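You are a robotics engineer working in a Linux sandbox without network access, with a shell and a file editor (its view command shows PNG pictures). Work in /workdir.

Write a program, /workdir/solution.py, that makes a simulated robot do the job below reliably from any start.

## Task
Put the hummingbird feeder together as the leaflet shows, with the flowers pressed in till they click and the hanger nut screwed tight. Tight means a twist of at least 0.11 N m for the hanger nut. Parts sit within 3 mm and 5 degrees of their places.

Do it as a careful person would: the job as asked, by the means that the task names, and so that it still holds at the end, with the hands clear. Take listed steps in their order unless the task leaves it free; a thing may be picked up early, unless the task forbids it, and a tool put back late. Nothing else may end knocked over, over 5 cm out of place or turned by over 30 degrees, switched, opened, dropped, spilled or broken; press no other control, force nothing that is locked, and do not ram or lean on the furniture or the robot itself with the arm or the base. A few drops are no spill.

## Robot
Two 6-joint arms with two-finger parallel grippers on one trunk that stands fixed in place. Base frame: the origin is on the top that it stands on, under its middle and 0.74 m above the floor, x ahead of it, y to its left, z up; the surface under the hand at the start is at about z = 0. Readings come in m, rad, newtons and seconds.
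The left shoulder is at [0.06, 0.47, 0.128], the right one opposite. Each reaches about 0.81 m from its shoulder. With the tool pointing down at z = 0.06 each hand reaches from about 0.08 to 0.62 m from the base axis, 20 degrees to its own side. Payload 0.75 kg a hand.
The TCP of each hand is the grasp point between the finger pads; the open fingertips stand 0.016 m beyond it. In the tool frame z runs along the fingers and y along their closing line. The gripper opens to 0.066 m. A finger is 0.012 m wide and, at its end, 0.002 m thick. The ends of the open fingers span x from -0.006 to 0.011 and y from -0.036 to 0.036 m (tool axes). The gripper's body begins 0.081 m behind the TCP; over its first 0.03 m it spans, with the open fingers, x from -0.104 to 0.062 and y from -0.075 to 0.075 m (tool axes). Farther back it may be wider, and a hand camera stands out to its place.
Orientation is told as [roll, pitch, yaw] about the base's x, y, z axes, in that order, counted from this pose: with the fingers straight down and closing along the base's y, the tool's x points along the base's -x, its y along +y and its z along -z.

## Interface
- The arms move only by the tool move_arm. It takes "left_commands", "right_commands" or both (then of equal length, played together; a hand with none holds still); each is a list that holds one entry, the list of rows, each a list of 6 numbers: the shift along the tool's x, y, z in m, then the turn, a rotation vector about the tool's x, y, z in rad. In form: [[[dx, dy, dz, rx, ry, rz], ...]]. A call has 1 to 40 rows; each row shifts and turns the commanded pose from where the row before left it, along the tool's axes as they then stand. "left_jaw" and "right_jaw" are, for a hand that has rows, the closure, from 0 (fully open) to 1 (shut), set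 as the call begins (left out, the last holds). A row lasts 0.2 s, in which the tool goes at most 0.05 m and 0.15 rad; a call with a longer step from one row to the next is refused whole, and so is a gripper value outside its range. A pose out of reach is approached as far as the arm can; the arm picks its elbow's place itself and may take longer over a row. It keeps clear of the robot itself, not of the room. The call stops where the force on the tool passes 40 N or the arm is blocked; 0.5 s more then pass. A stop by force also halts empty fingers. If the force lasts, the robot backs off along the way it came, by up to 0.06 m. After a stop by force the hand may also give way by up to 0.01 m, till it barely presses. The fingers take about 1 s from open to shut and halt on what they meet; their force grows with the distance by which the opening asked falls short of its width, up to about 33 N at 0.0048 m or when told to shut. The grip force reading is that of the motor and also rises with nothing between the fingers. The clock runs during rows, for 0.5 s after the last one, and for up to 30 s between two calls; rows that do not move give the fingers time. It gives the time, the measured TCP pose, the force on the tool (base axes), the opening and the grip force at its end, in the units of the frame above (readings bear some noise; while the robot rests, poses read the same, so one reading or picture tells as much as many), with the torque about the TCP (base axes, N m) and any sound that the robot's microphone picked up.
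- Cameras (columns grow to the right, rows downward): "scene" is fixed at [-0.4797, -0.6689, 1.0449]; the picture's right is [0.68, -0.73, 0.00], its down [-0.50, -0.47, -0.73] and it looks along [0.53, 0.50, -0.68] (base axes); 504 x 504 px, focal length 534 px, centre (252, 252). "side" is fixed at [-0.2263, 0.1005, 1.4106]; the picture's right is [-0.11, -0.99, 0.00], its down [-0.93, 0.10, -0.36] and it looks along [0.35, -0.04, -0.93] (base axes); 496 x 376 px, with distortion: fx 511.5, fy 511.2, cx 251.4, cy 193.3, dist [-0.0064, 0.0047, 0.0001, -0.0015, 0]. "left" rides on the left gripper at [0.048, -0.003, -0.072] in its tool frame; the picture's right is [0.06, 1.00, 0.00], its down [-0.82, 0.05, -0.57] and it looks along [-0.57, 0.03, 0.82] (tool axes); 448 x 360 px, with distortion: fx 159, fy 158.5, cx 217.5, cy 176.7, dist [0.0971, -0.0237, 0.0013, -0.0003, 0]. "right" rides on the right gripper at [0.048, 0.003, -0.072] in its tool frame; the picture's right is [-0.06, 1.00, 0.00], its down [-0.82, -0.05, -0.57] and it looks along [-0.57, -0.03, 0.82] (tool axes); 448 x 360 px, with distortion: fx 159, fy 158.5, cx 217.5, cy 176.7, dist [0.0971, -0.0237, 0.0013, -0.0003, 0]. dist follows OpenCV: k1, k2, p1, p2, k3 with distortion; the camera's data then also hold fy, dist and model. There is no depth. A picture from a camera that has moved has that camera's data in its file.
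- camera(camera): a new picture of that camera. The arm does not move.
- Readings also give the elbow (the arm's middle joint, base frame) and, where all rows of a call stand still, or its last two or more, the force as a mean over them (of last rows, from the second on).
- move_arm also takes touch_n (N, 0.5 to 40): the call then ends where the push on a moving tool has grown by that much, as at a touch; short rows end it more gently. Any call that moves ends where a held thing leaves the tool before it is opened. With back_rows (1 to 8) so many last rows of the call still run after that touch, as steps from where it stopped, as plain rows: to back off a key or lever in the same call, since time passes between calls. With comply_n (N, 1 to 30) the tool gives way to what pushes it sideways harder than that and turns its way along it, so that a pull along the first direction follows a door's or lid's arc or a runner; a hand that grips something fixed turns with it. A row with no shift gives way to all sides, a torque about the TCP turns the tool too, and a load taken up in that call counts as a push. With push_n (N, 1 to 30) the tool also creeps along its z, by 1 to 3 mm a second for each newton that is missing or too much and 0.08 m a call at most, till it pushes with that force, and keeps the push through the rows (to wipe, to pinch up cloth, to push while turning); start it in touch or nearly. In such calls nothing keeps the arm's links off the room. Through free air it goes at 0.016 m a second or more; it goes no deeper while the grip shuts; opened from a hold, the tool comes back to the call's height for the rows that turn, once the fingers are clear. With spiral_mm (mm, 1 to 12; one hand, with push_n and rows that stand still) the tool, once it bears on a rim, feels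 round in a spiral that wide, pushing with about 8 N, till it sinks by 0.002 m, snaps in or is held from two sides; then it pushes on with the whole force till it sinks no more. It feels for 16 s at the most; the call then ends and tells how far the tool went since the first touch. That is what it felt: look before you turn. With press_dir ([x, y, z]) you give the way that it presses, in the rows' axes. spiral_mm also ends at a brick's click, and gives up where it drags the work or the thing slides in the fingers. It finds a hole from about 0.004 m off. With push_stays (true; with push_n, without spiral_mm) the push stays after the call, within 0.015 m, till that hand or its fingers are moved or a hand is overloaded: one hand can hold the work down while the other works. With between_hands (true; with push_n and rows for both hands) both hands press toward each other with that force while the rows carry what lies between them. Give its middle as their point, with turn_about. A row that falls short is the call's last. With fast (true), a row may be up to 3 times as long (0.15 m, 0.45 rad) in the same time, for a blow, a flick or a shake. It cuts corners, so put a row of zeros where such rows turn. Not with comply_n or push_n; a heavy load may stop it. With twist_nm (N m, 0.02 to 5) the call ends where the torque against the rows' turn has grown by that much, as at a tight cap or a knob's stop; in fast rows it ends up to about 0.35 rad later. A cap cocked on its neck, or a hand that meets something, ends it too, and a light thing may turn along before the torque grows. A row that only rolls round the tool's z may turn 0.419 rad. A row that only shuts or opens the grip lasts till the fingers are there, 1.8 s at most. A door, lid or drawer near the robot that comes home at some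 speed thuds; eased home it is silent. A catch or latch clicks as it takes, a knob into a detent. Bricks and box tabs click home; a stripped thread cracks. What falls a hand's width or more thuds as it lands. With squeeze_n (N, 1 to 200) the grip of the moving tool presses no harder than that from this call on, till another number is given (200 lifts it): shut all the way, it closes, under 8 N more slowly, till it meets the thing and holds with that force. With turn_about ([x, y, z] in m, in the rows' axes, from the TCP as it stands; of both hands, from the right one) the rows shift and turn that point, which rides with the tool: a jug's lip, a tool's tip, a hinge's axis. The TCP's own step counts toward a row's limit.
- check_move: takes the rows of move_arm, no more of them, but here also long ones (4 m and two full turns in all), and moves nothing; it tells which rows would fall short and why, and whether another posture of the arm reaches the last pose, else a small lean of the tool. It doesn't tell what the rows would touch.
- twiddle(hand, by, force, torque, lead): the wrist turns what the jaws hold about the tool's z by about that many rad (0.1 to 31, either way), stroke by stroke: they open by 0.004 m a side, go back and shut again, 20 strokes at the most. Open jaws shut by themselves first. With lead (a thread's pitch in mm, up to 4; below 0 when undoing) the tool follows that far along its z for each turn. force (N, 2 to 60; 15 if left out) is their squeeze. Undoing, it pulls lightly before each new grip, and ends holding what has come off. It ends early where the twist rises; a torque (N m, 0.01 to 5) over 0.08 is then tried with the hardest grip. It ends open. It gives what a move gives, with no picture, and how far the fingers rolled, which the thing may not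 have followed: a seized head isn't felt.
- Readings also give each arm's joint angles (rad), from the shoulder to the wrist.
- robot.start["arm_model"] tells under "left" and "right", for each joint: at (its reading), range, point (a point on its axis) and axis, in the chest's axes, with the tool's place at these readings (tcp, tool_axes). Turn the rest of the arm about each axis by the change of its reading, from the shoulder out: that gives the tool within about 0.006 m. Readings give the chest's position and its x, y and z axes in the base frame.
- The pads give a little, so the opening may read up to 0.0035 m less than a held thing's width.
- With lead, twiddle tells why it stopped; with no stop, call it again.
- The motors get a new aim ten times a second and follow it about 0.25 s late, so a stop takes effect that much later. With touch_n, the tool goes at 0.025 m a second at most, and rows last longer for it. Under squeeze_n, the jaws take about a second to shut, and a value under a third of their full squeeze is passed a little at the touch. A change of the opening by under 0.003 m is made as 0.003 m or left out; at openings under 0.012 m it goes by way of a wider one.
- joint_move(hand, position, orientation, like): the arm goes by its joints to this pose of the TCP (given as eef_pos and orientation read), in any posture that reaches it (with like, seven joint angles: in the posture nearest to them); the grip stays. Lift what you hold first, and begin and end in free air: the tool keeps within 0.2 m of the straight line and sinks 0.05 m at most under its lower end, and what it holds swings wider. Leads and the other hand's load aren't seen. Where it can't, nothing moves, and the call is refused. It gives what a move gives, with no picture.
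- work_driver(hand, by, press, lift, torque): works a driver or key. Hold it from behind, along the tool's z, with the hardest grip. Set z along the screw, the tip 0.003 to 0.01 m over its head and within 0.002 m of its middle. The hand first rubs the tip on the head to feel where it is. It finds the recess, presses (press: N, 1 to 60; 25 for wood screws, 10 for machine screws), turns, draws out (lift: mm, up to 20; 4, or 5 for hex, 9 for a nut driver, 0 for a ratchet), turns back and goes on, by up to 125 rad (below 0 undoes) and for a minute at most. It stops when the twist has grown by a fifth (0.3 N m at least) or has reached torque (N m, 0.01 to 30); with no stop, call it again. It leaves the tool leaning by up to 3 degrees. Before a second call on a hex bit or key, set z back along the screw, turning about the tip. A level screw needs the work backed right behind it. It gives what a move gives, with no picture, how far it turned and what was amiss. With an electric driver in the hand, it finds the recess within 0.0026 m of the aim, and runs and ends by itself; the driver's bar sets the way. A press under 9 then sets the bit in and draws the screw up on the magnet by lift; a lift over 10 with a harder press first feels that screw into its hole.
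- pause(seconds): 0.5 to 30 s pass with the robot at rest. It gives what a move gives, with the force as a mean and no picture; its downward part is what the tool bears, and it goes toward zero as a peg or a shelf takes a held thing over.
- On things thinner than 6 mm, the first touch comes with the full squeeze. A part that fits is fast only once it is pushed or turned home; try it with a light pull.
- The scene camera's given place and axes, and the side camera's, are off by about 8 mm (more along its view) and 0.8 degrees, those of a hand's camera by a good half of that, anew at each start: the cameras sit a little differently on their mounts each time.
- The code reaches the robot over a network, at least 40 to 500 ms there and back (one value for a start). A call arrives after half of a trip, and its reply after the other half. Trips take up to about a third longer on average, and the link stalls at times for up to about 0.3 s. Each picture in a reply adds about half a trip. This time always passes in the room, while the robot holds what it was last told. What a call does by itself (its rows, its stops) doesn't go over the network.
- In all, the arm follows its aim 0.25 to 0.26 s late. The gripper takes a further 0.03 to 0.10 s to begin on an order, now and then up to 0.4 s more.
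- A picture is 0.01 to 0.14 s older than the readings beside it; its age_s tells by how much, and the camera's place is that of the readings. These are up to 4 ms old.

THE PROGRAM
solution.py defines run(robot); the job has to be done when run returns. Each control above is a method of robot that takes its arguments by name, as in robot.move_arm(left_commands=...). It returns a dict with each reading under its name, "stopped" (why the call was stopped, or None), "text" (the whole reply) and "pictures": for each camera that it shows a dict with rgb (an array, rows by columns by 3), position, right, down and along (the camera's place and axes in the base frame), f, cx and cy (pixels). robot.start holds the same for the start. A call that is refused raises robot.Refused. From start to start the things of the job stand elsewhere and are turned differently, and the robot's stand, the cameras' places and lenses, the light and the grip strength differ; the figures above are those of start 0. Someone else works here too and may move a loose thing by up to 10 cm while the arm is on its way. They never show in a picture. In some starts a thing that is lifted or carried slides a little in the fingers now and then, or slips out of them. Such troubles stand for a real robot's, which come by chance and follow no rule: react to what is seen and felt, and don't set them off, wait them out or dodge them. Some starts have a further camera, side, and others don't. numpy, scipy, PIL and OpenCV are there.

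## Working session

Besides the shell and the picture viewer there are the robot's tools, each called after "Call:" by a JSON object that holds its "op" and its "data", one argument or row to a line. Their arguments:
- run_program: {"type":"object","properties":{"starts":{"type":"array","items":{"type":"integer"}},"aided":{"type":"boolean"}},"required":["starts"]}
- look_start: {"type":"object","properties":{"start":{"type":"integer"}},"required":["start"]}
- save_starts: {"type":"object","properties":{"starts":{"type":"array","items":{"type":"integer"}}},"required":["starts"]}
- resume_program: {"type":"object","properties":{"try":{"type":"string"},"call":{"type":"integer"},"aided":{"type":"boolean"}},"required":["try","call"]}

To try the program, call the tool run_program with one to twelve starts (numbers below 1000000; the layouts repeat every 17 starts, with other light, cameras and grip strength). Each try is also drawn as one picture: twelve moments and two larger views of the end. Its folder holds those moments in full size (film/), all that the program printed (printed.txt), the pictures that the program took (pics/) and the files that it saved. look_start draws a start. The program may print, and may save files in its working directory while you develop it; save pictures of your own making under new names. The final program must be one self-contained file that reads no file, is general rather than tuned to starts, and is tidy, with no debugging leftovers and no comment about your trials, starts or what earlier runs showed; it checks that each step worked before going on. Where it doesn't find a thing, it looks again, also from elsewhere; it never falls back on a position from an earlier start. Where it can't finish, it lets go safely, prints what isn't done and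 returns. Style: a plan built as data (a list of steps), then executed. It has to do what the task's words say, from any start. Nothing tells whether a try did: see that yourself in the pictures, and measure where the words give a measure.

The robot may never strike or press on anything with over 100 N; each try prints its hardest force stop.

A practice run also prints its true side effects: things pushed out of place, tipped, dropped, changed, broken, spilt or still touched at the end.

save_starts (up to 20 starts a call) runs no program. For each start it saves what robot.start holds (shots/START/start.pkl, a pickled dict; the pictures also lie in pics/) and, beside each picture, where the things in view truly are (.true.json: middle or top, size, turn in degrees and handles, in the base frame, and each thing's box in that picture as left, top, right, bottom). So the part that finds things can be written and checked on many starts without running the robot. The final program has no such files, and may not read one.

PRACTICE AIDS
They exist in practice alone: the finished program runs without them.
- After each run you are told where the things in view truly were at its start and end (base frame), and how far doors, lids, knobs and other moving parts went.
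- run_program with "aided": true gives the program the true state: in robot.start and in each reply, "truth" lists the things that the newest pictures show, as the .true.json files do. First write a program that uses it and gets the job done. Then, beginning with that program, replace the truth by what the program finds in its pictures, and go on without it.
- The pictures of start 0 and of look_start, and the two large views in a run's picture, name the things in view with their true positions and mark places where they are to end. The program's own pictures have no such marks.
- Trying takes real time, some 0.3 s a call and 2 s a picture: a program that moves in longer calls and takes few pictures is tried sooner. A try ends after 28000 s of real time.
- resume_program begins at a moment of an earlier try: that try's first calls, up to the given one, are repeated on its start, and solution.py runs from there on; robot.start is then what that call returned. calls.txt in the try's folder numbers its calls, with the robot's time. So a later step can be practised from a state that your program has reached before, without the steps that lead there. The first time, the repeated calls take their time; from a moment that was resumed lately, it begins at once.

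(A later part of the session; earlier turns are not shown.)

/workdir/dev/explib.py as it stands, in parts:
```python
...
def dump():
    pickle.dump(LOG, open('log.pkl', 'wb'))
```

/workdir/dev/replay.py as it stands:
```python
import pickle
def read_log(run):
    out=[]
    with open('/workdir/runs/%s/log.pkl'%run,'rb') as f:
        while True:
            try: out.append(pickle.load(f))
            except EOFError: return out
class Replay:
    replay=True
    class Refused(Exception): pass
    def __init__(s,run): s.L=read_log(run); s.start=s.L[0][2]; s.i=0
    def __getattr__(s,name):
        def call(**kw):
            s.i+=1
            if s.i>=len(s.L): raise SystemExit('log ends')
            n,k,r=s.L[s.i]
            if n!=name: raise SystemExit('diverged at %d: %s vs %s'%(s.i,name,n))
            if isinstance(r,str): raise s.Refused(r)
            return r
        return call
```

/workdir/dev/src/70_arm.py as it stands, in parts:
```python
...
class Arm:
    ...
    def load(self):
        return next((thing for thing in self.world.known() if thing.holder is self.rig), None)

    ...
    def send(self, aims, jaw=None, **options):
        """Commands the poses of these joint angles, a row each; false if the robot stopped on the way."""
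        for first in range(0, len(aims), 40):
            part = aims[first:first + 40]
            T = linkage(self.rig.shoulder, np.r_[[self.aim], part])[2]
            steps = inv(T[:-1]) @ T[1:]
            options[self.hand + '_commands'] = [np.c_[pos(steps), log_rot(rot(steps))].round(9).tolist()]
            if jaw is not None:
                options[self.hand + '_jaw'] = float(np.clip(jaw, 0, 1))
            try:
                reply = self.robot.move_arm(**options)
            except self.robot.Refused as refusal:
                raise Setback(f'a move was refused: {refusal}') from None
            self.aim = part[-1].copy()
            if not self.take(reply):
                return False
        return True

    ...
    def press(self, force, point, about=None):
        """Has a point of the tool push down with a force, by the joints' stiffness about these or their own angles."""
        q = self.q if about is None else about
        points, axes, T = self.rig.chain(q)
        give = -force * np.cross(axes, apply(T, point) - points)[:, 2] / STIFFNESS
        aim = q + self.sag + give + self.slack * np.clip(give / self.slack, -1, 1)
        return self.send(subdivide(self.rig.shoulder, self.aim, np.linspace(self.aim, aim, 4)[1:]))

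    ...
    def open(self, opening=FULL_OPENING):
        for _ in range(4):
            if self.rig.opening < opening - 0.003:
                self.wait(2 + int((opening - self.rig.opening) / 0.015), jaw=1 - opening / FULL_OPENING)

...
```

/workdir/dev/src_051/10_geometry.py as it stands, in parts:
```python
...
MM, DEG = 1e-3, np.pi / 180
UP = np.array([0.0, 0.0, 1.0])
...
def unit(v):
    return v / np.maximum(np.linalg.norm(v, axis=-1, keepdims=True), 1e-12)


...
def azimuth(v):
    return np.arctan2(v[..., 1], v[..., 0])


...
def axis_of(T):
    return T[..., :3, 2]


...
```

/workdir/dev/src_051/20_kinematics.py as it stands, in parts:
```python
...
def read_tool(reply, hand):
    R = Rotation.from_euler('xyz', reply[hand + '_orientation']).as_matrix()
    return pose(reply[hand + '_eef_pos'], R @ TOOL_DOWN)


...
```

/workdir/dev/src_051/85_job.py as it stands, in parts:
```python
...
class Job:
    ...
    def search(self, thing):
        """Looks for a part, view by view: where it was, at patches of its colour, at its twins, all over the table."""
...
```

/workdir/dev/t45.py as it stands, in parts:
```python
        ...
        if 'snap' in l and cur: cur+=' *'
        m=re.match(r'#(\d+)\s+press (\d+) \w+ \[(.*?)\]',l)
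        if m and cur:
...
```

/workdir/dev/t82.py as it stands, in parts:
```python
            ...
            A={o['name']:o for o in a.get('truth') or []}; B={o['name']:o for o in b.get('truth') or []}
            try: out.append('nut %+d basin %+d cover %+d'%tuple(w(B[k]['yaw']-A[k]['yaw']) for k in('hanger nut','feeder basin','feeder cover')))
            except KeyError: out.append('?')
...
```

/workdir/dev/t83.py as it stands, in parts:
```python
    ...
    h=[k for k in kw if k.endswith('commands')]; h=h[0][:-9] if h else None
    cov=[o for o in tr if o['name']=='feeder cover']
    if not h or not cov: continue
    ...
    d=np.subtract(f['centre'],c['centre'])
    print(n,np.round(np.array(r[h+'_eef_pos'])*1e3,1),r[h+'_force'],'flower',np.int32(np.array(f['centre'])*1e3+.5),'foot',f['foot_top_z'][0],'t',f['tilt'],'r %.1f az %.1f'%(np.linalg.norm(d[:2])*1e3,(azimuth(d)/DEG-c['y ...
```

View /tmp/a.png

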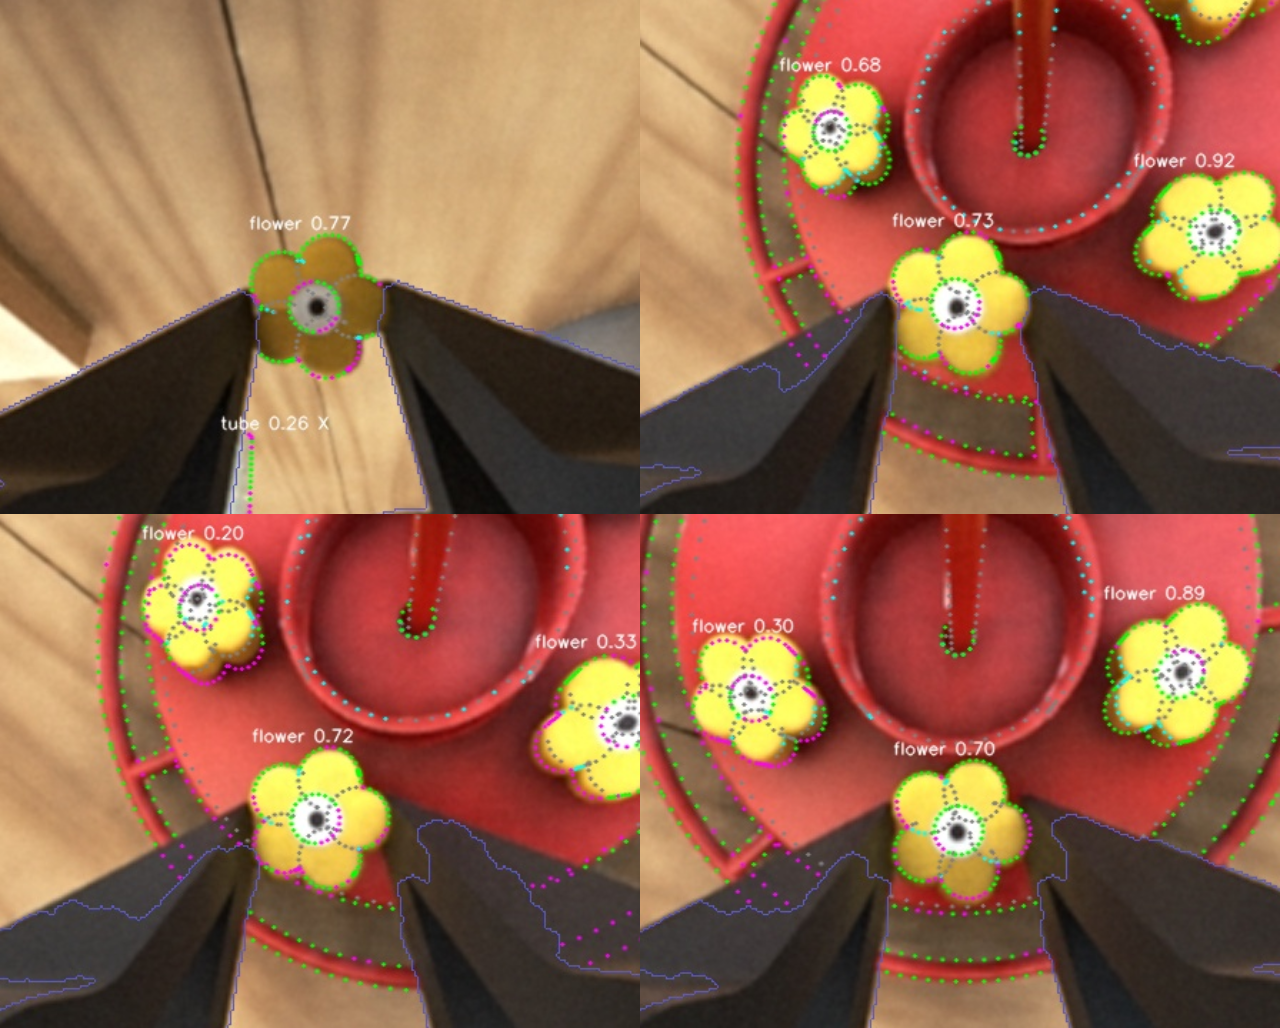

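```bash
cd /workdir/dev; cat > t93.py <<'E'
from sn import *
import sys
run=sys.argv[1]; L=[x for x in read_log(run) if not isinstance(x[2],str)]
for n in range(int(sys.argv[2]),int(sys.argv[3])):
    name,kw,r=L[n]; tr=r.get('truth') or []
    h=[k for k in kw if k.endswith('commands')]; h=h[0][:-9] if h else None
    cov=[o for o in tr if o['name']=='feeder cover']; ba=[o for o in tr if o['name']=='feeder basin']
    if not h or not cov or not ba: continue
    c=cov[0]; b=ba[0]; f=min((o for o in tr if 'flower' in o['name']),key=lambda o:np.linalg.norm(np.subtract(o['centre'],r[h+'_eef_pos'])))
    d=np.subtract(f['centre'],c['centre']); I=lambda v:np.int32(np.round(np.array(v)*1e3))
    print(n,I(r[h+'_eef_pos']),r[h+'_force'],'fl',I(f['centre']),'t',f['tilt'],'r %.1f az %.1f'%(np.linalg.norm(d[:2])*1e3,(azimuth(d)/DEG-c['yaw']+36)%72-36),'cov',I(c['centre']),c['tilt'],'ba',I(b['centre']),b['tilt'])
print(f)
E
python3 t93.py 053_start182 403 455 | grep -v "^4[0-3][1-35-79]"; python3 t93.py 053_start182 274 281
```

```text
408 [337  49  65] [-2.7, -5.1, 0.2] fl [350  47  47] t 11 r 49.3 az 16.7 cov [397  62  33] 0 ba [398  61  97] 0
410 [336  48  62] [-0.9, -3.7, 2.3] fl [350  47  43] t 11 r 49.3 az 16.7 cov [397  62  33] 0 ba [398  61  97] 0
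414 [335  46  65] [-0.3, -0.1, -3.5] fl [348  44  47] t 12 r 52.2 az 19.2 cov [397  62  33] 0 ba [398  61  97] 0
418 [337  48  61] [-2.5, -6.7, 3.5] fl [350  46  44] t 12 r 49.6 az 17.8 cov [397  62  33] 0 ba [398  61  97] 0
420 [335  46  66] [3.8, 7.1, -2.0] fl [348  44  48] t 12 r 52.2 az 19.2 cov [397  62  33] 0 ba [398  61  97] 0
424 [334  48  62] [-0.6, -1.8, 5.5] fl [347  47  44] t 12 r 52.5 az 17.7 cov [397  63  33] 0 ba [398  61  97] 0
428 [334  45  68] [4.0, 7.4, -0.7] fl [347  43  49] t 12 r 53.9 az 21.8 cov [397  63  33] 0 ba [398  61  97] 0
430 [336  46  63] [-1.4, -2.8, 1.2] fl [349  44  45] t 12 r 51.6 az 21.6 cov [397  63  33] 0 ba [398  61  97] 0
434 [335  46  67] [-0.1, 0.2, -4.2] fl [349  44  49] t 12 r 51.3 az 20.6 cov [397  62  33] 0 ba [398  61  97] 0
438 [335  48  62] [-3.0, -3.9, 2.5] fl [348  46  44] t 12 r 51.9 az 19.1 cov [397  63  33] 0 ba [398  61  97] 0
440 [335  49  62] [-1.3, -4.3, 6.1] fl [349  46  44] t 12 r 50.9 az 19.5 cov [397  63  33] 0 ba [398  61  97] 0
441 [336  50  67] [-0.4, 0.6, -4.0] fl [349  48  49] t 12 r 50.3 az 17.4 cov [397  63  33] 0 ba [398  61  97] 0
442 [337  50  65] [-3.6, -6.3, 0.9] fl [350  48  47] t 13 r 49.3 az 17.7 cov [397  63  33] 0 ba [398  61  97] 0
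443 [337  50  64] [-2.4, -5.0, 1.5] fl [350  48  46] t 13 r 49.3 az 17.7 cov [397  63  33] 0 ba [398  61  97] 0
444 [338  51  63] [-1.6, -2.0, 1.9] fl [351  49  45] t 13 r 48.1 az 16.9 cov [397  63  33] 0 ba [398  61  97] 0
445 [338  50  61] [-0.5, -2.8, 3.0] fl [352  47  43] t 12 r 47.8 az 19.6 cov [397  63  33] 0 ba [398  61  97] 0
446 [339  50  61] [-1.6, -5.4, 3.1] fl [352  47  43] t 12 r 47.8 az 19.6 cov [397  63  33] 0 ba [398  61  97] 0
447 [338  50  56] [2.1, 1.8, 1.1] fl [351  48  38] t 12 r 45.9 az 18.5 cov [395  61  33] 0 ba [397  61  97] 0
448 [336  48  54] [1.8, 0.2, 0.6] fl [349  46  36] t 13 r 47.1 az 18.3 cov [394  60  33] 0 ba [395  60  97] 0
449 [336  48  54] [0.3, -0.9, 3.4] fl [350  46  36] t 11 r 46.2 az 18.7 cov [394  60  33] 0 ba [395  60  97] 0
450 [336  48  52] [-0.8, -1.3, 3.6] fl [350  46  34] t 9 r 47.4 az 19.4 cov [395  61  33] 0 ba [395  60  97] 0
451 [335  48  51] [0.9, 4.8, 10.1] fl [349  46  33] t 8 r 48.1 az 17.9 cov [395  60  33] 0 ba [395  60  97] 0
452 [329  33  24] [-0.7, -1.8, 1.1] fl [353  38  17] t 95 r 127.2 az 3.8 cov [360 165  46] 137 ba [359 166  47] 117
453 [329  32  23] [-0.8, -1.7, -0.8] fl [352  37  16] t 95 r 127.3 az 1.9 cov [361 164  44] 139 ba [361 166  47] 116
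454 [329  32  23] [-0.6, -1.4, -0.7] fl [365  39   9] t 60 r 125.1 az 7.8 cov [361 164  44] 139 ba [361 166  47] 116
{'name': 'feeding flower', 'centre': [0.365, 0.039, 0.009], 'size': [0.027, 0.026, 0.025], 'yaw': -173.0, 'tilt': 60, 'foot_top_z': [-0.012, 0.03]}
275 [335  54  67] [-1.6, -1.3, 1.9] fl [350  45  49] t 3 r 49.0 az 18.3 cov [396  62  33] 0 ba [398  61  97] 0
276 [335  54  65] [0.0, -0.1, 1.0] fl [350  45  46] t 3 r 49.0 az 18.3 cov [396  62  33] 0 ba [398  61  97] 0
277 [335  55  63] [0.0, 0.8, 1.8] fl [349  47  45] t 3 r 49.3 az 15.7 cov [396  62  33] 0 ba [398  61  97] 0
278 [334  56  62] [-0.5, 0.7, 4.9] fl [349  47  44] t 3 r 50.6 az 16.4 cov [397  63  33] 0 ba [398  61  97] 0
279 [334  56  62] [-1.9, -4.2, 4.2] fl [349  48  44] t 3 r 50.3 az 15.4 cov [397  63  33] 0 ba [398  61  97] 0
280 [336  57  62] [-1.0, -1.0, 4.9] fl [350  48  44] t 3 r 49.0 az 14.6 cov [397  62  33] 0 ba [398  61  97] 0
{'name': 'feeding flower', 'centre': [0.35, 0.048, 0.044], 'size': [0.027, 0.026, 0.025], 'yaw': -76.0, 'tilt': 3, 'foot_top_z': [0.03, 0.057]}
```

```bash
cd /workdir/dev; cat > t94.py <<'E'
from sn import *
import re,sys
rows=[]
for f in sorted(glob.glob('/workdir/runs/0[45]*/detail.txt')):
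    run=f.split('/')[3]
    if int(run[:3])<int(sys.argv[1]): continue
    try: L=[x for x in read_log(run) if not isinstance(x[2],str)]
    except Exception as e: continue
    step=0
    for l in open(f):
        if 'STEP' in l: step+=1
        m=re.match(r'#(\d+)\s+press (\d+) ',l)
        if m and 2<=step<7 and int(m[2])>0:
            n=int(m[1]); name,kw,r=L[n]; r0=L[n-1][2]; h=[k for k in kw if k.endswith('commands')][0][:-9]
            g=lambda r,nm:next((o for o in r.get('truth') or [] if o['name']==nm),None)
            b,b0,c,c0=g(r,'feeder basin'),g(r0,'feeder basin'),g(r,'feeder cover'),g(r0,'feeder cover')
            if not(b and b0 and c and c0): continue
            fl,fl0=[min((o for o in x['truth'] if 'flower' in o['name']),key=lambda o:np.linalg.norm(np.subtract(o['centre'],x[h+'_eef_pos']))) for x in(r,r0)]
            out=unit(np.subtract(fl0['centre'],c0['centre'])*[1,1,0]); side=np.cross(UP,out); F=-np.array(r[h+'_force']); d=np.subtract(c['centre'],c0['centre'])*1e3
            dt=(np.subtract(r[h+'_eef_pos'],r0[h+'_eef_pos']))*1e3
            rows.append((run,n,int(m[2]),'snap' in r['text'],b['tilt'],c['tilt'],fl0['tilt'],fl['tilt'],d@out,d@side,F@out,F@side,-F[2],dt@out,dt@side,dt[2]))
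pickle.dump(rows,open('/tmp/press.pkl','wb'))
A=np.array([r[2:] for r in rows],float); print(len(A),'presses',len({r[0] for r in rows}),'runs')
for F in np.unique(A[:,0]):
    a=A[A[:,0]==F]; print(F,len(a),'snap',a[:,1].sum(),'basin tilt>0',(a[:,2]>0).sum(),'cover tilt>1',(a[:,3]>1).sum(),'Fout q',np.quantile(a[:,8],[0,.05,.5,.95,1]).round(1),'Fz',np.quantile(a[:,10],[0,.05,.5,.95,1]).round(1),'d_out',np.quantile(a[:,6],[0,.02,.5,.98,1]).round(1))
for r in rows:
    if r[4]>0 or r[5]>1 or np.hypot(r[8],r[9])>2.5: print(r[:8],np.round(r[8:],1))
E
python3 t94.py 42
```

```text
353 presses 84 runs
7.0 342 snap 333.0 basin tilt>0 0 cover tilt>1 0 Fout q [-3.7 -0.3  2.9  5.5  7. ] Fz [ 7.   8.8 12.  15.2 16.8] d_out [-1.  -0.1  0.8  2.2  3. ]
12.0 9 snap 5.0 basin tilt>0 1 cover tilt>1 1 Fout q [-1.2 -0.6  3.9  7.   7. ] Fz [ 1.1  5.8 13.8 19.1 20.8] d_out [0.  0.  0.8 2.7 2.9]
17.0 2 snap 0.0 basin tilt>0 0 cover tilt>1 0 Fout q [3.6 3.7 4.3 4.9 5. ] Fz [20.5 21.  25.2 29.3 29.8] d_out [0.  0.  0.1 0.3 0.3]
('047_start115', 206, 7, True, 0, 0, 2, 1) [ 3.  -1.1  2.5 -0.3 13.3  2.  -0.5 -1.1]
('049_start143', 262, 7, True, 0, 0, 3, 1) [ 2.8 -0.2  6.1  0.5 10.7  2.  -0.3 -1.6]
('053_start182', 452, 12, False, 117, 137, 8, 95) [   2.9 -110.6   -1.2   -1.5    1.1    9.8   12.4  -27.7]
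```

```bash
cd /workdir/dev; python3 - <<'E'
from sn import *
rows=pickle.load(open('/tmp/press.pkl','rb'))
for r in rows:
    if r[2]>7 or not r[3]: print(r[:8],np.round(r[8:],1))
X=[];Y=[];D=[];cur=None
for r in rows:
    if r[2]!=7: continue
    if cur!=r[0]: cur=r[0]; L=[x for x in read_log(cur) if not isinstance(x[2],str)]
    name,kw,rep=L[r[1]]; r0=L[r[1]-1][2]; h=[k for k in kw if k.endswith('commands')][0][:-9]
    c=next(o for o in rep['truth'] if o['name']=='feeder cover'); fl=min((o for o in rep['truth'] if 'flower' in o['name']),key=lambda o:np.linalg.norm(np.subtract(o['centre'],rep[h+'_eef_pos'])))
    out=unit(np.subtract(fl['centre'],c['centre'])[:2]); rad=unit(np.subtract([.06,.47 if h=='left' else -.47],fl['centre'][:2])); lean=axis_of(read_tool(rep,h))[:2]
    F=-np.array(rep[h+'_force'])[:2]; dt=np.subtract(rep[h+'_eef_pos'],r0[h+'_eef_pos'])[:2]*1e3
    X+=list(np.c_[out,rad,lean]); Y+=list(F); D+=list(dt)
X,Y,D=map(np.array,(X,Y,D))
for nm,y in(('F',Y),('tool shift',D)):
    c=np.linalg.lstsq(X,y,rcond=None)[0]; print(nm,'out, to shoulder, lean',c.round(2),'res',(y-X@c).std().round(2),'raw',y.std().round(2))
E
```

```text
('045_start110', 269, 7, False, 0, 0, 8, 6) [ 2.2 -0.3  3.9  1.2 10.4  2.5 -0.8 -1.3]
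('045_start110', 270, 12, False, 0, 0, 6, 7) [ 0.8 -0.6  7.   0.4 14.3  0.9 -0.4 -0.1]
('047_start113', 285, 7, False, 0, 0, 6, 5) [ 1.3  0.5  2.2  0.7 10.7  0.9 -0.1 -0.9]
('047_start113', 286, 12, True, 0, 0, 5, 0) [ 0.   0.   5.4  1.8 13.1  1.1 -0.3 -0.6]
('048_start129', 208, 7, False, 0, 0, 1, 2) [ 0.   0.   0.6 -0.1  8.1  0.6  0.3 -0.3]
('048_start129', 209, 12, True, 0, 0, 2, 1) [ 0.   0.   6.9  2.7 13.8  0.2  0.4 -1.1]
('049_start140', 227, 7, False, 0, 0, 3, 3) [ 0.8 -0.6  2.3  0.5  8.2  0.7  0.5 -0.7]
('049_start140', 228, 12, True, 0, 0, 3, 1) [ 1.4  0.2  3.9  2.1 12.9  0.8  0.  -1. ]
('049_start142', 136, 7, False, 0, 0, 5, 6) [ 0.   0.   1.1 -0.1 12.8  0.3 -0.  -0.7]
('049_start142', 137, 12, False, 0, 0, 6, 6) [ 1.   0.3  3.6  0.5 16.6  0.4  0.1 -0.1]
('049_start142', 138, 17, False, 0, 0, 6, 5) [ 0.3 -1.   5.  -0.3 20.5  0.7 -0.2 -0.6]
('050_start145', 304, 7, False, 0, 0, 3, 4) [ 0.9 -0.5 -1.6 -1.6 10.4  0.9 -0.3 -0.5]
('050_start145', 305, 12, True, 0, 0, 4, 3) [ 1.4  0.3  0.3 -0.7 13.2  0.7  0.3 -0.4]
('050_start153', 261, 7, False, 0, 0, 1, 4) [ 0.   0.   1.2  3.  14.2 -1.7  0.4 -0.4]
('050_start153', 262, 12, False, 0, 0, 4, 6) [ 0.   0.   3.7  4.1 20.8 -1.3  0.6 -0.5]
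('050_start153', 263, 17, False, 0, 0, 6, 8) [ 0.   0.   3.6  8.4 29.8 -1.5  0.3 -0.4]
('050_start157', 190, 7, False, 0, 0, 2, 2) [ 0.8 -0.6  2.7  0.6 10.1  0.5  0.3 -0.7]
('050_start157', 191, 12, True, 0, 0, 2, 1) [ 0.8 -0.6  4.9  1.7 14.5  1.1  0.3 -0.7]
('053_start182', 451, 7, False, 0, 0, 9, 8) [ 0.3  0.9  2.4  4.3 10.1  1.1  0.2 -0.7]
('053_start182', 452, 12, False, 117, 137, 8, 95) [   2.9 -110.6   -1.2   -1.5    1.1    9.8   12.4  -27.7]
F out, to shoulder, lean [-0.18  2.34 -4.28] res 1.84 raw 2.83
tool shift out, to shoulder, lean [ 0.18  0.5  -0.75] res 0.5 raw 0.73
```

```bash
cd /workdir/dev; cat > t95.py <<'E'
import glob,re,collections,sys,numpy as np
rows=[]
for f in sorted(glob.glob('/workdir/runs/0[45]*/detail.txt')):
    run=f.split('/')[3]
    if int(run[:3])<int(sys.argv[1]): continue
    cur=None
    for l in open(f):
        m=re.match(r'#(\d+) APPROACH flower@\w+ p\[.*?\] tilt ([\d.]+).*TRUE .* tilt (\d+) (\w+) pitch (-?\d+)',l)
        if 'APPROACH' in l: cur=None
        if m: cur=dict(run=run,n=int(m[1]),lie=float(m[2]),pitch=int(m[5]),looks=[],pecks=0,fail=0,first=None); rows.append(cur)
        if not cur: continue
        m=re.search(r'look .* flower@\w+ p\[(.*?)\] tilt ([\d.]+).*TRUE .* tilt (\d+)',l)
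        if m: cur['looks'].append((float(m[2]),int(m[3])))
        if 'PECK' in l:
            cur['pecks']+=1
            if cur['first'] is None: cur['first']=cur['looks'][-1]
        if 'go in' in l: cur['fail']=1
R=[r for r in rows if r['first']]
for name,sel in(('upright',lambda r:r['lie']<20),('lying',lambda r:40<r['lie']<130),('upside down',lambda r:r['lie']>130)):
    for lo,hi in((-70,-20),(-20,5),(5,20),(20,35),(35,70)):
        S=[r for r in R if sel(r) and lo<=r['pitch']<hi]
        if S: t=np.array([r['first'][1] for r in S]); print(name,(lo,hi),len(S),'true tilt mean %.1f'%t.mean(),'max',np.sort(t)[-4:],'pecks %.2f'%np.mean([r['pecks'] for r in S]),'fails',sum(r['fail'] for r in S))
for r in R:
    if r['pecks']>5: print(r['run'],r['n'],'lie',r['lie'],'pitch',r['pitch'],'pecks',r['pecks'],r['fail'],r['looks'][1:7])
E
python3 t95.py 44
```

```text
upright (5, 20) 72 true tilt mean 1.2 max [3 3 3 4] pecks 1.36 fails 1
upright (20, 35) 145 true tilt mean 1.5 max [4 4 4 6] pecks 1.74 fails 4
upright (35, 70) 123 true tilt mean 1.7 max [4 4 4 8] pecks 1.80 fails 5
lying (-70, -20) 5 true tilt mean 3.4 max [ 1  2  3 10] pecks 4.20 fails 1
lying (-20, 5) 20 true tilt mean 3.9 max [6 6 8 9] pecks 1.25 fails 0
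lying (5, 20) 1 true tilt mean 5.0 max [5] pecks 1.00 fails 0
lying (20, 35) 1 true tilt mean 1.0 max [1] pecks 1.00 fails 0
lying (35, 70) 1 true tilt mean 9.0 max [9] pecks 12.00 fails 1
045_start107 144 lie 0.3 pitch 24 pecks 12 1 [(0.6, 2), (0.5, 2), (0.3, 2), (0.8, 2), (0.5, 3), (0.3, 3)]
047_start113 180 lie 0.4 pitch 30 pecks 10 0 [(0.7, 1), (0.4, 2), (0.6, 3), (1.3, 3), (0.7, 5)]
047_start117 147 lie 0.3 pitch 36 pecks 10 0 [(0.5, 1), (1.3, 1), (0.3, 0), (0.3, 1), (0.7, 1)]
047_start122 255 lie 0.6 pitch 42 pecks 12 1 [(0.6, 3), (0.6, 3), (0.4, 3), (0.3, 2), (0.4, 2), (0.1, 2)]
047_start122 371 lie 0.3 pitch 42 pecks 12 1 [(0.5, 2), (0.5, 2), (0.5, 2), (0.3, 2), (0.3, 2), (0.3, 2)]
047_start122 481 lie 0.2 pitch 42 pecks 12 1 [(0.2, 2), (0.4, 2), (0.2, 2), (0.3, 1), (0.2, 1), (0.6, 2)]
047_start122 591 lie 0.5 pitch 42 pecks 12 1 [(1.1, 2), (0.4, 2), (0.4, 1), (0.5, 1), (0.5, 1), (0.4, 1)]
047_start122 702 lie 0.6 pitch 42 pecks 12 1 [(0.6, 2), (0.5, 1), (0.3, 2), (1.4, 2), (0.3, 2), (0.7, 3)]
047_start122 813 lie 0.2 pitch 30 pecks 12 1 [(1.1, 2), (0.1, 2), (0.4, 1), (0.1, 1), (0.2, 1), (0.3, 1)]
047_start122 912 lie 0.2 pitch 18 pecks 12 1 [(1.2, 2), (0.7, 1), (0.2, 1), (0.6, 1), (0.6, 1), (0.5, 2)]
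049_start141 146 lie 0.5 pitch 24 pecks 12 1 [(1.0, 4), (0.5, 3), (1.0, 3), (0.9, 4), (0.5, 4), (0.8, 4)]
050_start146 149 lie 0.5 pitch 36 pecks 6 0 [(0.6, 4), (0.3, 3), (0.4, 3)]
050_start147 329 lie 89.8 pitch -36 pecks 12 1 [(0.8, 1), (0.3, 1), (0.9, 1), (1.0, 2), (0.6, 2), (0.5, 1)]
050_start147 446 lie 0.2 pitch 42 pecks 9 0 [(1.4, 3), (0.8, 2), (0.1, 1), (0.7, 1)]
050_start150 253 lie 0.4 pitch 30 pecks 6 0 [(0.1, 2), (0.6, 2), (0.2, 2)]
050_start153 150 lie 0.6 pitch 24 pecks 9 0 [(1.1, 3), (0.8, 4), (0.4, 4), (0.5, 5)]
050_start153 365 lie 0.3 pitch 36 pecks 7 0 [(0.7, 1), (0.9, 1), (0.5, 1), (0.7, 1)]
053_start177 289 lie 91.3 pitch 43 pecks 12 1 [(8.2, 1), (1.2, 9), (0.6, 10), (0.3, 10), (0.6, 11), (0.3, 10)]
053_start182 261 lie 0.4 pitch 30 pecks 12 1 [(0.6, 2), (0.2, 3), (0.3, 5), (0.6, 8), (1.0, 10), (0.4, 11)]
053_start182 391 lie 60.2 pitch -24 pecks 6 0 [(0.8, 10), (1.3, 10), (0.8, 13)]
```

```bash
cd /workdir/dev; (python3 mksnaps.py 053_start182 > /tmp/m1.txt 2>&1 &); python3 mksnaps.py 053_start177; cat /tmp/m1.txt; ls ../runs/*/snaps.pkl | cut -d/ -f3 | tr '\n' ' '; sed -n 135,290p src/50_world.py
```

```text
053_start177 122
053_start182 148
026_start0 026_start2 026_start3 026_start4 027_start1 027_start10 027_start11 027_start12 027_start13 027_start14 027_start15 027_start5 027_start6 027_start7 027_start8 027_start9 030_start1 030_start12 030_start16 030_start2 030_start20 030_start24 030_start25 030_start28 030_start32 030_start5 030_start6 030_start9 031_start37 031_start38 031_start39 031_start40 031_start41 031_start42 031_start43 031_start44 031_start45 031_start46 031_start47 031_start48 032_start49 032_start50 032_start51 032_start52 032_start53 032_start54 032_start55 032_start56 032_start57 032_start58 032_start59 032_start60 036_start63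 036_start65 036_start67 036_start68 036_start70 036_start72 039_start61 039_start62 039_start64 039_start66 039_start69 039_start71 039_start73 039_start74 039_start75 039_start76 039_start77 039_start78 042_start100 042_start101 042_start89 042_start91 042_start92 042_start93 042_start94 042_start95 042_start96 042_start97 042_start98 042_start99 045_start101 045_start102 045_start103 045_start104 045_start105 045_start106 045_start107 045_start108 045_start109 045_start110 045_start111 045_start96 047_start117 047_start122 053_start177 053_start182         if isinstance(self.holder, Rig):
            return pivoted(spread([2 * MM, 1 * MM, 2 * MM], [0.03, 0.08, 0.03]), pos(self.local) - PAD)
        if self.done or self.kind == 'nut':
            return spread(0.2 * MM, [0.002, 0.002, 0.1])
        return spread([0.4 * MM, 0.4 * MM, 2 * MM], [0.01, 0.01, 0.1])


def table_spread(shape, R, shift, spin):
    """Covariance for a part that rests on the table."""
    level = R[2, 2] > 0.98
    lean = 0.001 if level and shape.radius > 0.02 else 0.015 if level else 0.04
    return spread([shift, shift, 0.15 * MM if level else 0.6 * MM], [lean, lean, spin])


class World:
    """A Kalman filter over both arms' errors and all parts' poses."""

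    def __init__(self, start):
        self.rigs = {hand: Rig(hand, start, 24 * k) for k, hand in enumerate(HANDS)}
        self.things = [Thing(kind, 48 + 6 * k) for k, kind in enumerate(PART_KINDS)]
        self.fixtures, self.hints = {}, {kind: [] for kind in SHAPES}
        rig = np.r_[[0.025, 0.015, 0.015, 0.065, 0.04, 0.04], [JOINT_PLAY] * 6, [0.0045] * 3, [0.008] * 3,
                    [0.009, 0.004, 0.003], [0.006] * 3]
        self.P = np.diag(np.r_[rig, rig, np.zeros(STATES - 48)] ** 2)

    def all_of(self, kind):
        return [thing for thing in self.things if thing.kind == kind]

    def __getitem__(self, kind):
        return self.all_of(kind)[0]

    def known(self):
        return [thing for thing in self.things if thing.known]

    def wanted(self, kind):
        """The loose parts of a kind that are unknown or were missed."""
        return [thing for thing in self.all_of(kind) if not thing.sure and thing.holder is None]

    def reset(self, index, covariance):
        self.P[index], self.P[:, index] = 0, 0
        self.P[np.ix_(index, index)] = covariance

    def loosen(self, thing, covariance):
        self.P[np.ix_(thing.index, thing.index)] += covariance

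    def put(self, thing, holder, T, covariance):
        """Gives a part a new holder and a new pose in the base frame."""
        thing.known, thing.holder, thing.misses, thing.guesses = True, holder, 0, []
        thing.local = inv(thing.frame()) @ T
        self.reset(thing.index, covariance)

    def lose(self, thing, guesses):
        """Takes a part for lost under where it was; guesses are holders and poses on them where it may have landed."""
        T = thing.shape.resting(thing.place(), turn(2, azimuth(thing.world()[:3, 0])))
        self.put(thing, None, T, table_spread(thing.shape, rot(T), 0.004, 0.1))
        thing.misses, thing.guesses, thing.upset = 1, guesses, True
        for flower in self.all_of('flower'):
            flower.misses += flower.rides(thing)

    def release(self, thing):
        """Takes a part for lying loose where it is."""
        thing.local, thing.holder = thing.world(), None
        self.reset(thing.index, spread(2 * MM, 0.05))

    def question(self, thing):
        """Has a part that can't be got at judged anew, and forgets what may never have been there."""
        for loose in self.known():
            if loose.holder is None and loose.kind != 'basin':
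                if loose.misses or loose is thing and thing.judged_from > CLOSE:
                    loose.forget()
                elif loose is thing:
                    thing.judged_from = np.inf

    def relative(self, rig, thing):
        """A part's pose in a hand camera's frame, and how it changes with the filter's states."""
        camera, T = rig.camera(), thing.world()
        J = thing.jacobian() - rig.jacobian(camera=True)
        return inv(camera) @ T, np.r_[rot(camera).T @ (J[:3] + np.cross(J[3:].T, pos(T)).T), rot(camera).T @ J[3:]]

    def surprise(self, J, match):
        """How unlikely a match is by the filter's lights, as a squared number of deviations."""
        S = J @ self.P @ J.T + match.blur()
        x = S @ np.linalg.solve(match.H @ S + np.eye(6), match.g)
        return x @ np.linalg.solve(S, x) + (x - match.x) @ match.H @ (x - match.x)

    def update(self, J, H, g, blur):
        PJ = self.P @ J.T
        mix = np.linalg.inv(H @ (J @ PJ + blur) + np.eye(6))
        x = PJ @ mix @ g
        self.P -= PJ @ mix @ H @ PJ.T
        self.P = (self.P + self.P.T) / 2
        for item in list(self.rigs.values()) + self.things:
            item.correct(x[item.index])

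    def in_front(self, rig, but=None):
        """The other parts, as seen from a hand's camera."""
        back = inv(rig.camera())
        return [(thing.shape, back @ thing.world()) for thing in self.things
                if (thing.sure or thing.holder is rig) and thing is not but]

    def observe(self, rig, data):
        """Takes in a hand camera's picture: follows the known parts, then looks for the others."""
        rig.read(told_pose(data) @ inv(rig.mount))
        rig.play = np.zeros(6)
        self.reset(rig.index[6:12], np.eye(6) * JOINT_PLAY ** 2)
        picture = Picture(data['rgb'], rig.lens, rig.camera())
        for thing in self.things:
            thing.match = None
            if thing.holder is rig:
                sliding = 2 * MM if thing.shape.radius > 0.024 else 0.7 * MM
                self.loosen(thing, spread(UP * sliding, 0, rot(rig.world()).T))
        for thing in sorted(self.known(), key=lambda t: (t.misses, -min(t.sightings, 3))):
            self.follow(rig, picture, thing)
            if thing.match and rig.range_to(thing.place()) < 0.75 * thing.judged_from:
                self.recheck(rig, picture, thing)
        self.renumber(rig, picture)
        self.discover(rig, picture)
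        self.weed()
        return picture

    def follow(self, rig, picture, thing):
        guess, J = self.relative(rig, thing)
        centre = apply(guess, thing.shape.middle)
        far = np.linalg.norm(centre)
        if centre[2] < 0.35 * far - thing.shape.size or far > 0.33 + 7 * thing.shape.radius:
            return
        basin, others = self['basin'], self.in_front(rig, thing)
        loose = [thing, basin] if thing.big and thing.holder is basin and basin.match is None else [thing]
        prior = J @ self.P @ J.T + sum(J[:, part.index] @ part.slack() @ J[:, part.index].T for part in loose)
        shape = SHINY_NUT if thing.kind == 'nut' and thing.holder is not None else thing.shape
        match = Match(picture, shape, guess, prior, others).fit()
        may_spin = thing.shape.five and not isinstance(thing.holder, Thing) and abs(axis_of(thing.world())[2]) > 0.9
        if may_spin and match.support > 0.4 and match.spin_support < 0.5:
            spin = match.spin()
            better = Match(picture, thing.shape, guess @ pose(R=turn(2, spin)), prior, others).fit()
            if better.spin_support > max(match.spin_support + 0.2, 0.5) and better.spun.sum() > 13:
                match, thing.local = better, thing.local @ pose(R=turn(2, spin))
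                self.loosen(thing, spread(0, [0, 0, 0.2], rot(thing.local)))
        if match.support < 0.55:
            thing.misses += match.support < 0.4 and match.view > 0.6 and match.count > 14
            return
        if match.view < 0.25 and match.count < 40:
            return
        if self.surprise(J, match) > 20:
            unmoved = Match(picture, shape, match.guess, J @ self.P @ J.T + match.blur(), others).fit()
            if match.support > unmoved.support + 0.12:
                for part in loose:
                    self.loosen(part, 4 * part.slack())
            else:
                match = unmoved
        self.accept(thing, match, J)
        loose[-1].misses = 0

    def renumber(self, rig, picture):
        """When a flower on the cover is missed, turns the feeder by fifths till its flowers are where they are seen."""
        basin, at, back = self['basin'], self['basin'].local, inv(rig.camera())
```

```bash
cd /workdir/dev; wc -l src/*; cat src/70_arm.py
```

```text
    16 src/00_head.py
   123 src/10_geometry.py
    62 src/20_kinematics.py
     9 src/29_shapes_head.py
   138 src/30_shapes_core.py
    35 src/31_shapes.py
   169 src/40_picture.py
   160 src/45_match.py
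   464 src/50_world.py
   182 src/60_space.py
   231 src/70_arm.py
    82 src/75_survey.py
   288 src/80_grasps.py
   508 src/85_job.py
    60 src/90_plan.py
  2527 total
# ---------------------------------------------------------------- moving an arm

USUAL_SAG, USUAL_SLACK = np.array([[0, -11, -10, 0, 0, 0], [7, 8, 9, 4, 5, 7]]) * 1e-3
STIFFNESS, ELBOW = np.array([43, 290, 240, 10, 37, 10]), 2
CARE = np.array([1, 1, 0.6, 0.04, 0.04, 0.02])  # how much shifts and turns of the tool count against each other


class Setback(Exception):
    """A step didn't work out and may be tried again."""


class Arm:
    """Steers one arm in its joints, each of which trails its aim by a friction lag that is learnt on the way."""

    def __init__(self, robot, world, hand):
        self.robot, self.world, self.hand, self.rig = robot, world, hand, world.rigs[hand]
        self.reply, self.aim, self.synced, self.picture = robot.start, self.rig.q.copy(), False, None
        self.sag, self.slack, self.sounds = USUAL_SAG.copy(), USUAL_SLACK.copy(), ''

    @property
    def q(self):
        return self.rig.q

    @property
    def tool(self):
        return self.rig.world()

    @property
    def load(self):
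        return next((thing for thing in self.world.known() if thing.holder is self.rig), None)

    def reading(self, name):
        return self.reply[f'{self.hand}_{name}']

    def take(self, reply):
        """Takes in the robot's reply; false if the arm didn't get through its rows."""
        self.reply, self.rig.play, self.rig.q = reply, np.zeros(6), read_joints(reply, self.hand)
        self.rig.read(read_tool(reply, self.hand))
        self.rig.opening = self.reading('grip_width')
        lines = reply['text'].lower().splitlines()
        self.sounds += ' '.join(line for line in lines if 'sound' in line or 'hear' in line)
        short = 'out of reach' in reply['text']
        if short:
            self.rig.shun(1.5)
        if reply['stopped'] or short:
            self.aim, self.synced = self.q.copy(), False
            return False
        return True

    def send(self, aims, jaw=None, **options):
        """Commands the poses of these joint angles, a row each; false if the robot stopped on the way."""
        for first in range(0, len(aims), 40):
            part = aims[first:first + 40]
            T = linkage(self.rig.shoulder, np.r_[[self.aim], part])[2]
            steps = inv(T[:-1]) @ T[1:]
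            options[self.hand + '_commands'] = [np.c_[pos(steps), log_rot(rot(steps))].round(9).tolist()]
            if jaw is not None:
                options[self.hand + '_jaw'] = float(np.clip(jaw, 0, 1))
            try:
                reply = self.robot.move_arm(**options)
            except self.robot.Refused as refusal:
                raise Setback(f'a move was refused: {refusal}') from None
            self.aim = part[-1].copy()
            if not self.take(reply):
                return False
        return True

    def wait(self, rows=1, **options):
        return self.send(np.tile(self.aim, (rows, 1)), **options)

    def sync(self):
        """Makes the commanded pose known again after a stop, by commanding the present pose outright."""
        q = self.q.copy()
        T = linkage(self.rig.shoulder, q)[2]
        angles = Rotation.from_matrix(rot(T) @ TOOL_DOWN).as_euler('xyz')
        try:
            reply = self.robot.joint_move(hand=self.hand, position=pos(T).tolist(), orientation=angles.tolist(),
                                          like=np.insert(q * mirror(self.hand), 2, 0).tolist())
        except self.robot.Refused:
            return
        self.aim, self.synced = q, True
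        self.take(reply)

    def steer(self, targets, lead=1.0, free=True, **options):
        """Leads the joints through these angles, with each aim ahead by the lag for the way that the joint turns.
        A move that isn't free may end on something, and teaches the lags only if it gets down to its end."""
        lag = np.clip(self.aim - self.q, self.sag - self.slack, self.sag + self.slack)
        way, turned_at, aims = np.zeros(6), self.q.copy(), []
        for target, later in zip(targets, np.r_[targets[1:], targets[-1:]]):
            moving = np.abs(later - turned_at) > 0.0012
            way, turned_at = np.where(moving, np.sign(later - turned_at), way), np.where(moving, later, turned_at)
            aims.append(target + np.where(way != 0, self.sag + way * self.slack * lead, lag))
        done = self.send(subdivide(self.rig.shoulder, self.aim, np.array(aims)), **options)
        if done and (free or np.diff(pos(self.rig.chain(np.array([targets[-1], self.q]))[2])[:, 2]) < 0.0015):
            short = np.clip(targets[-1] - self.q, -0.012, 0.012) * (way != 0)
            self.sag = np.clip(self.sag + 0.4 * short, USUAL_SAG - 0.02, USUAL_SAG + 0.02)
            self.slack = np.clip(self.slack + 0.1 * short * way, 0.4 * USUAL_SLACK, 2 * USUAL_SLACK)
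        return done

    def miss(self, goal, point=np.zeros(3)):
        """The shift and the turn that would take a point of the tool to where a goal pose has it."""
        return np.r_[apply(goal, point) - apply(self.tool, point), log_rot(rot(goal) @ rot(self.tool).T)]

    def near(self, goal, far, angle):
        off = self.miss(goal)
        return np.linalg.norm(off[:3]) < far and np.linalg.norm(off[3:]) < angle

    def correct(self, goal, point, free=True):
        """A small step that takes a point of the tool to its place, with as little motion of the joints as will do.
        The elbow moves in jerks, so it keeps still unless it has more than a jerk to go."""
        points, axes, T = self.rig.chain(self.q)
        J = twists(axes, points - apply(T, point)) * CARE[:, None]
        step = damped(J, self.miss(goal, point) * CARE)
        if abs(step[ELBOW]) < 0.02:
            step = damped(J * (np.arange(6) != ELBOW), self.miss(goal, point) * CARE)
        if not self.steer((self.q + step)[None], lead=0.9, free=free):
            raise Setback(f'the {self.hand} hand met something')

    def settle(self, goal, within, point, tries=3):
        for _ in range(tries):
            if np.linalg.norm(self.miss(goal, point) * CARE) > within:
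                self.correct(goal, point)

    def sink(self, level, point, depth):
        """Lowers a point of the tool to a depth under a level pose, in small steps that also correct its drift;
        gives the pose in which something began to bear it, if anything did."""
        aim = height = lowest = -self.miss(level, point)[2]
        touch, least = self.tool, self.reading('force')[2]
        while height > -depth:
            aim = min(aim, height) - 0.002
            self.correct(shifted(level, UP * aim), point, free=False)
            height, force = -self.miss(level, point)[2], self.reading('force')[2]
            if height < lowest - 0.0007 and height - aim < 0.012:
                lowest, touch, least = height, self.tool, min(least, force)
            elif force > max(4.5, least + 1.5) or height - aim > 0.009:
                return touch
        return None

    def line(self, goal, step=0.012, **options):
        """Moves the tool straight to a pose, about a step a row and gently at the end."""
        T = self.tool
        spin = log_rot(rot(goal) @ rot(T).T)
        share = easing(max(np.linalg.norm(pos(goal) - pos(T)) / step, np.linalg.norm(spin) / 0.1))
        path = pose(pos(T) + share * (pos(goal) - pos(T)), exp_rot(share * spin) @ rot(T))
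        targets = self.rig.joints_for(path, self.q)
        room = Space(self.world, self.rig).arm_room(np.r_[[self.q], targets])
        if room.min() < min(room[0], 0) - 0.006:
            raise Setback(f'the {self.hand} arm has no room')
        return self.steer(targets, **options)

    def press(self, force, point, about=None):
        """Has a point of the tool push down with a force, by the joints' stiffness about these or their own angles."""
        q = self.q if about is None else about
        points, axes, T = self.rig.chain(q)
        give = -force * np.cross(axes, apply(T, point) - points)[:, 2] / STIFFNESS
        aim = q + self.sag + give + self.slack * np.clip(give / self.slack, -1, 1)
        return self.send(subdivide(self.rig.shoulder, self.aim, np.linspace(self.aim, aim, 4)[1:]))

    def roll(self, angle):
        """Turns the last joint alone; gives the torque that this joint then bears."""
        turned = self.aim + np.eye(6)[5] * angle
        if not self.send(np.linspace(self.aim, turned, 2 + int(abs(angle) / 0.4))[1:]):
            raise Setback(f'the {self.hand} wrist was stopped')
        return -axis_of(read_tool(self.reply, self.hand)) @ self.reading('ft_torque')

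    def open(self, opening=FULL_OPENING):
        for _ in range(4):
            if self.rig.opening < opening - 0.003:
                self.wait(2 + int((opening - self.rig.opening) / 0.015), jaw=1 - opening / FULL_OPENING)

    def shut(self):
        self.wait(3 + int(self.rig.opening / 0.02), jaw=1)

    def balls(self):
        """The fingers and their load."""
        balls, load = finger_balls(self.rig.opening), self.load
        if load is None:
            return balls
        inside = filling(load.shape)
        return np.r_[balls, np.c_[apply(load.local, inside[:, :3]), inside[:, 3]]]

    def filled(self, kind):
        """Whether the fingers stand as far apart as they do on such a part."""
        return max(FITS[kind].width - 0.006, 0.001) < self.rig.opening < FITS[kind].width + 0.003

    def travel(self, q, **options):
        """Goes round all obstacles to these joint angles."""
        if not self.synced:
            self.sync()
        route = find_route(Space(self.world, self.rig), self.q, q, self.balls())
        if route is None:
            self.rig.shun(1.2, q)
            raise Setback(f'the {self.hand} arm has no free way')
        pace = 0.035 if self.load else 0.05
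        for a, b in zip(route, route[1:]):
            share = easing(max(np.linalg.norm((b - a) * JOINT_LEVERS) / pace, np.abs(b - a).max() / 0.14))
            if not self.steer(a + share * (b - a), **options):
                raise Setback(f'the {self.hand} arm was stopped on its way')

    def snap(self):
        """A picture from the hand's camera, once the arm is at rest."""
        self.wait()
        data = self.robot.camera(camera=self.hand)['pictures'][self.hand]
        self.rig.note_mount(read_tool(self.reply, self.hand), told_pose(data))
        return data

    def look(self):
        self.picture = self.world.observe(self.rig, self.snap())
        return self.picture


def damped(J, wanted):
    return np.linalg.solve(J.T @ J + 1e-4 * np.eye(6), J.T @ wanted)


def easing(steps):
    """Shares of a way, about so many steps long, that slow down towards its end."""
    pace = np.r_[0.5, np.ones(int(steps)), [0.5, 0.2] if steps > 1 else []]
    return np.cumsum(pace)[:, None] / pace.sum()


def subdivide(shoulder, first, aims):
    """Puts in rows wherever a step would be longer than the robot takes."""
    aims = np.r_[[first], aims]
    T = linkage(shoulder, aims)[2]
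    steps = inv(T[:-1]) @ T[1:]
    shifts, angles = np.linalg.norm(pos(steps), axis=1), np.linalg.norm(log_rot(rot(steps)), axis=1)
    counts = 1 + np.maximum(shifts / 0.046, angles / 0.138).astype(int)
    return np.concatenate([np.linspace(a, b, count + 1)[1:] for a, b, count in zip(aims, aims[1:], counts)])
```

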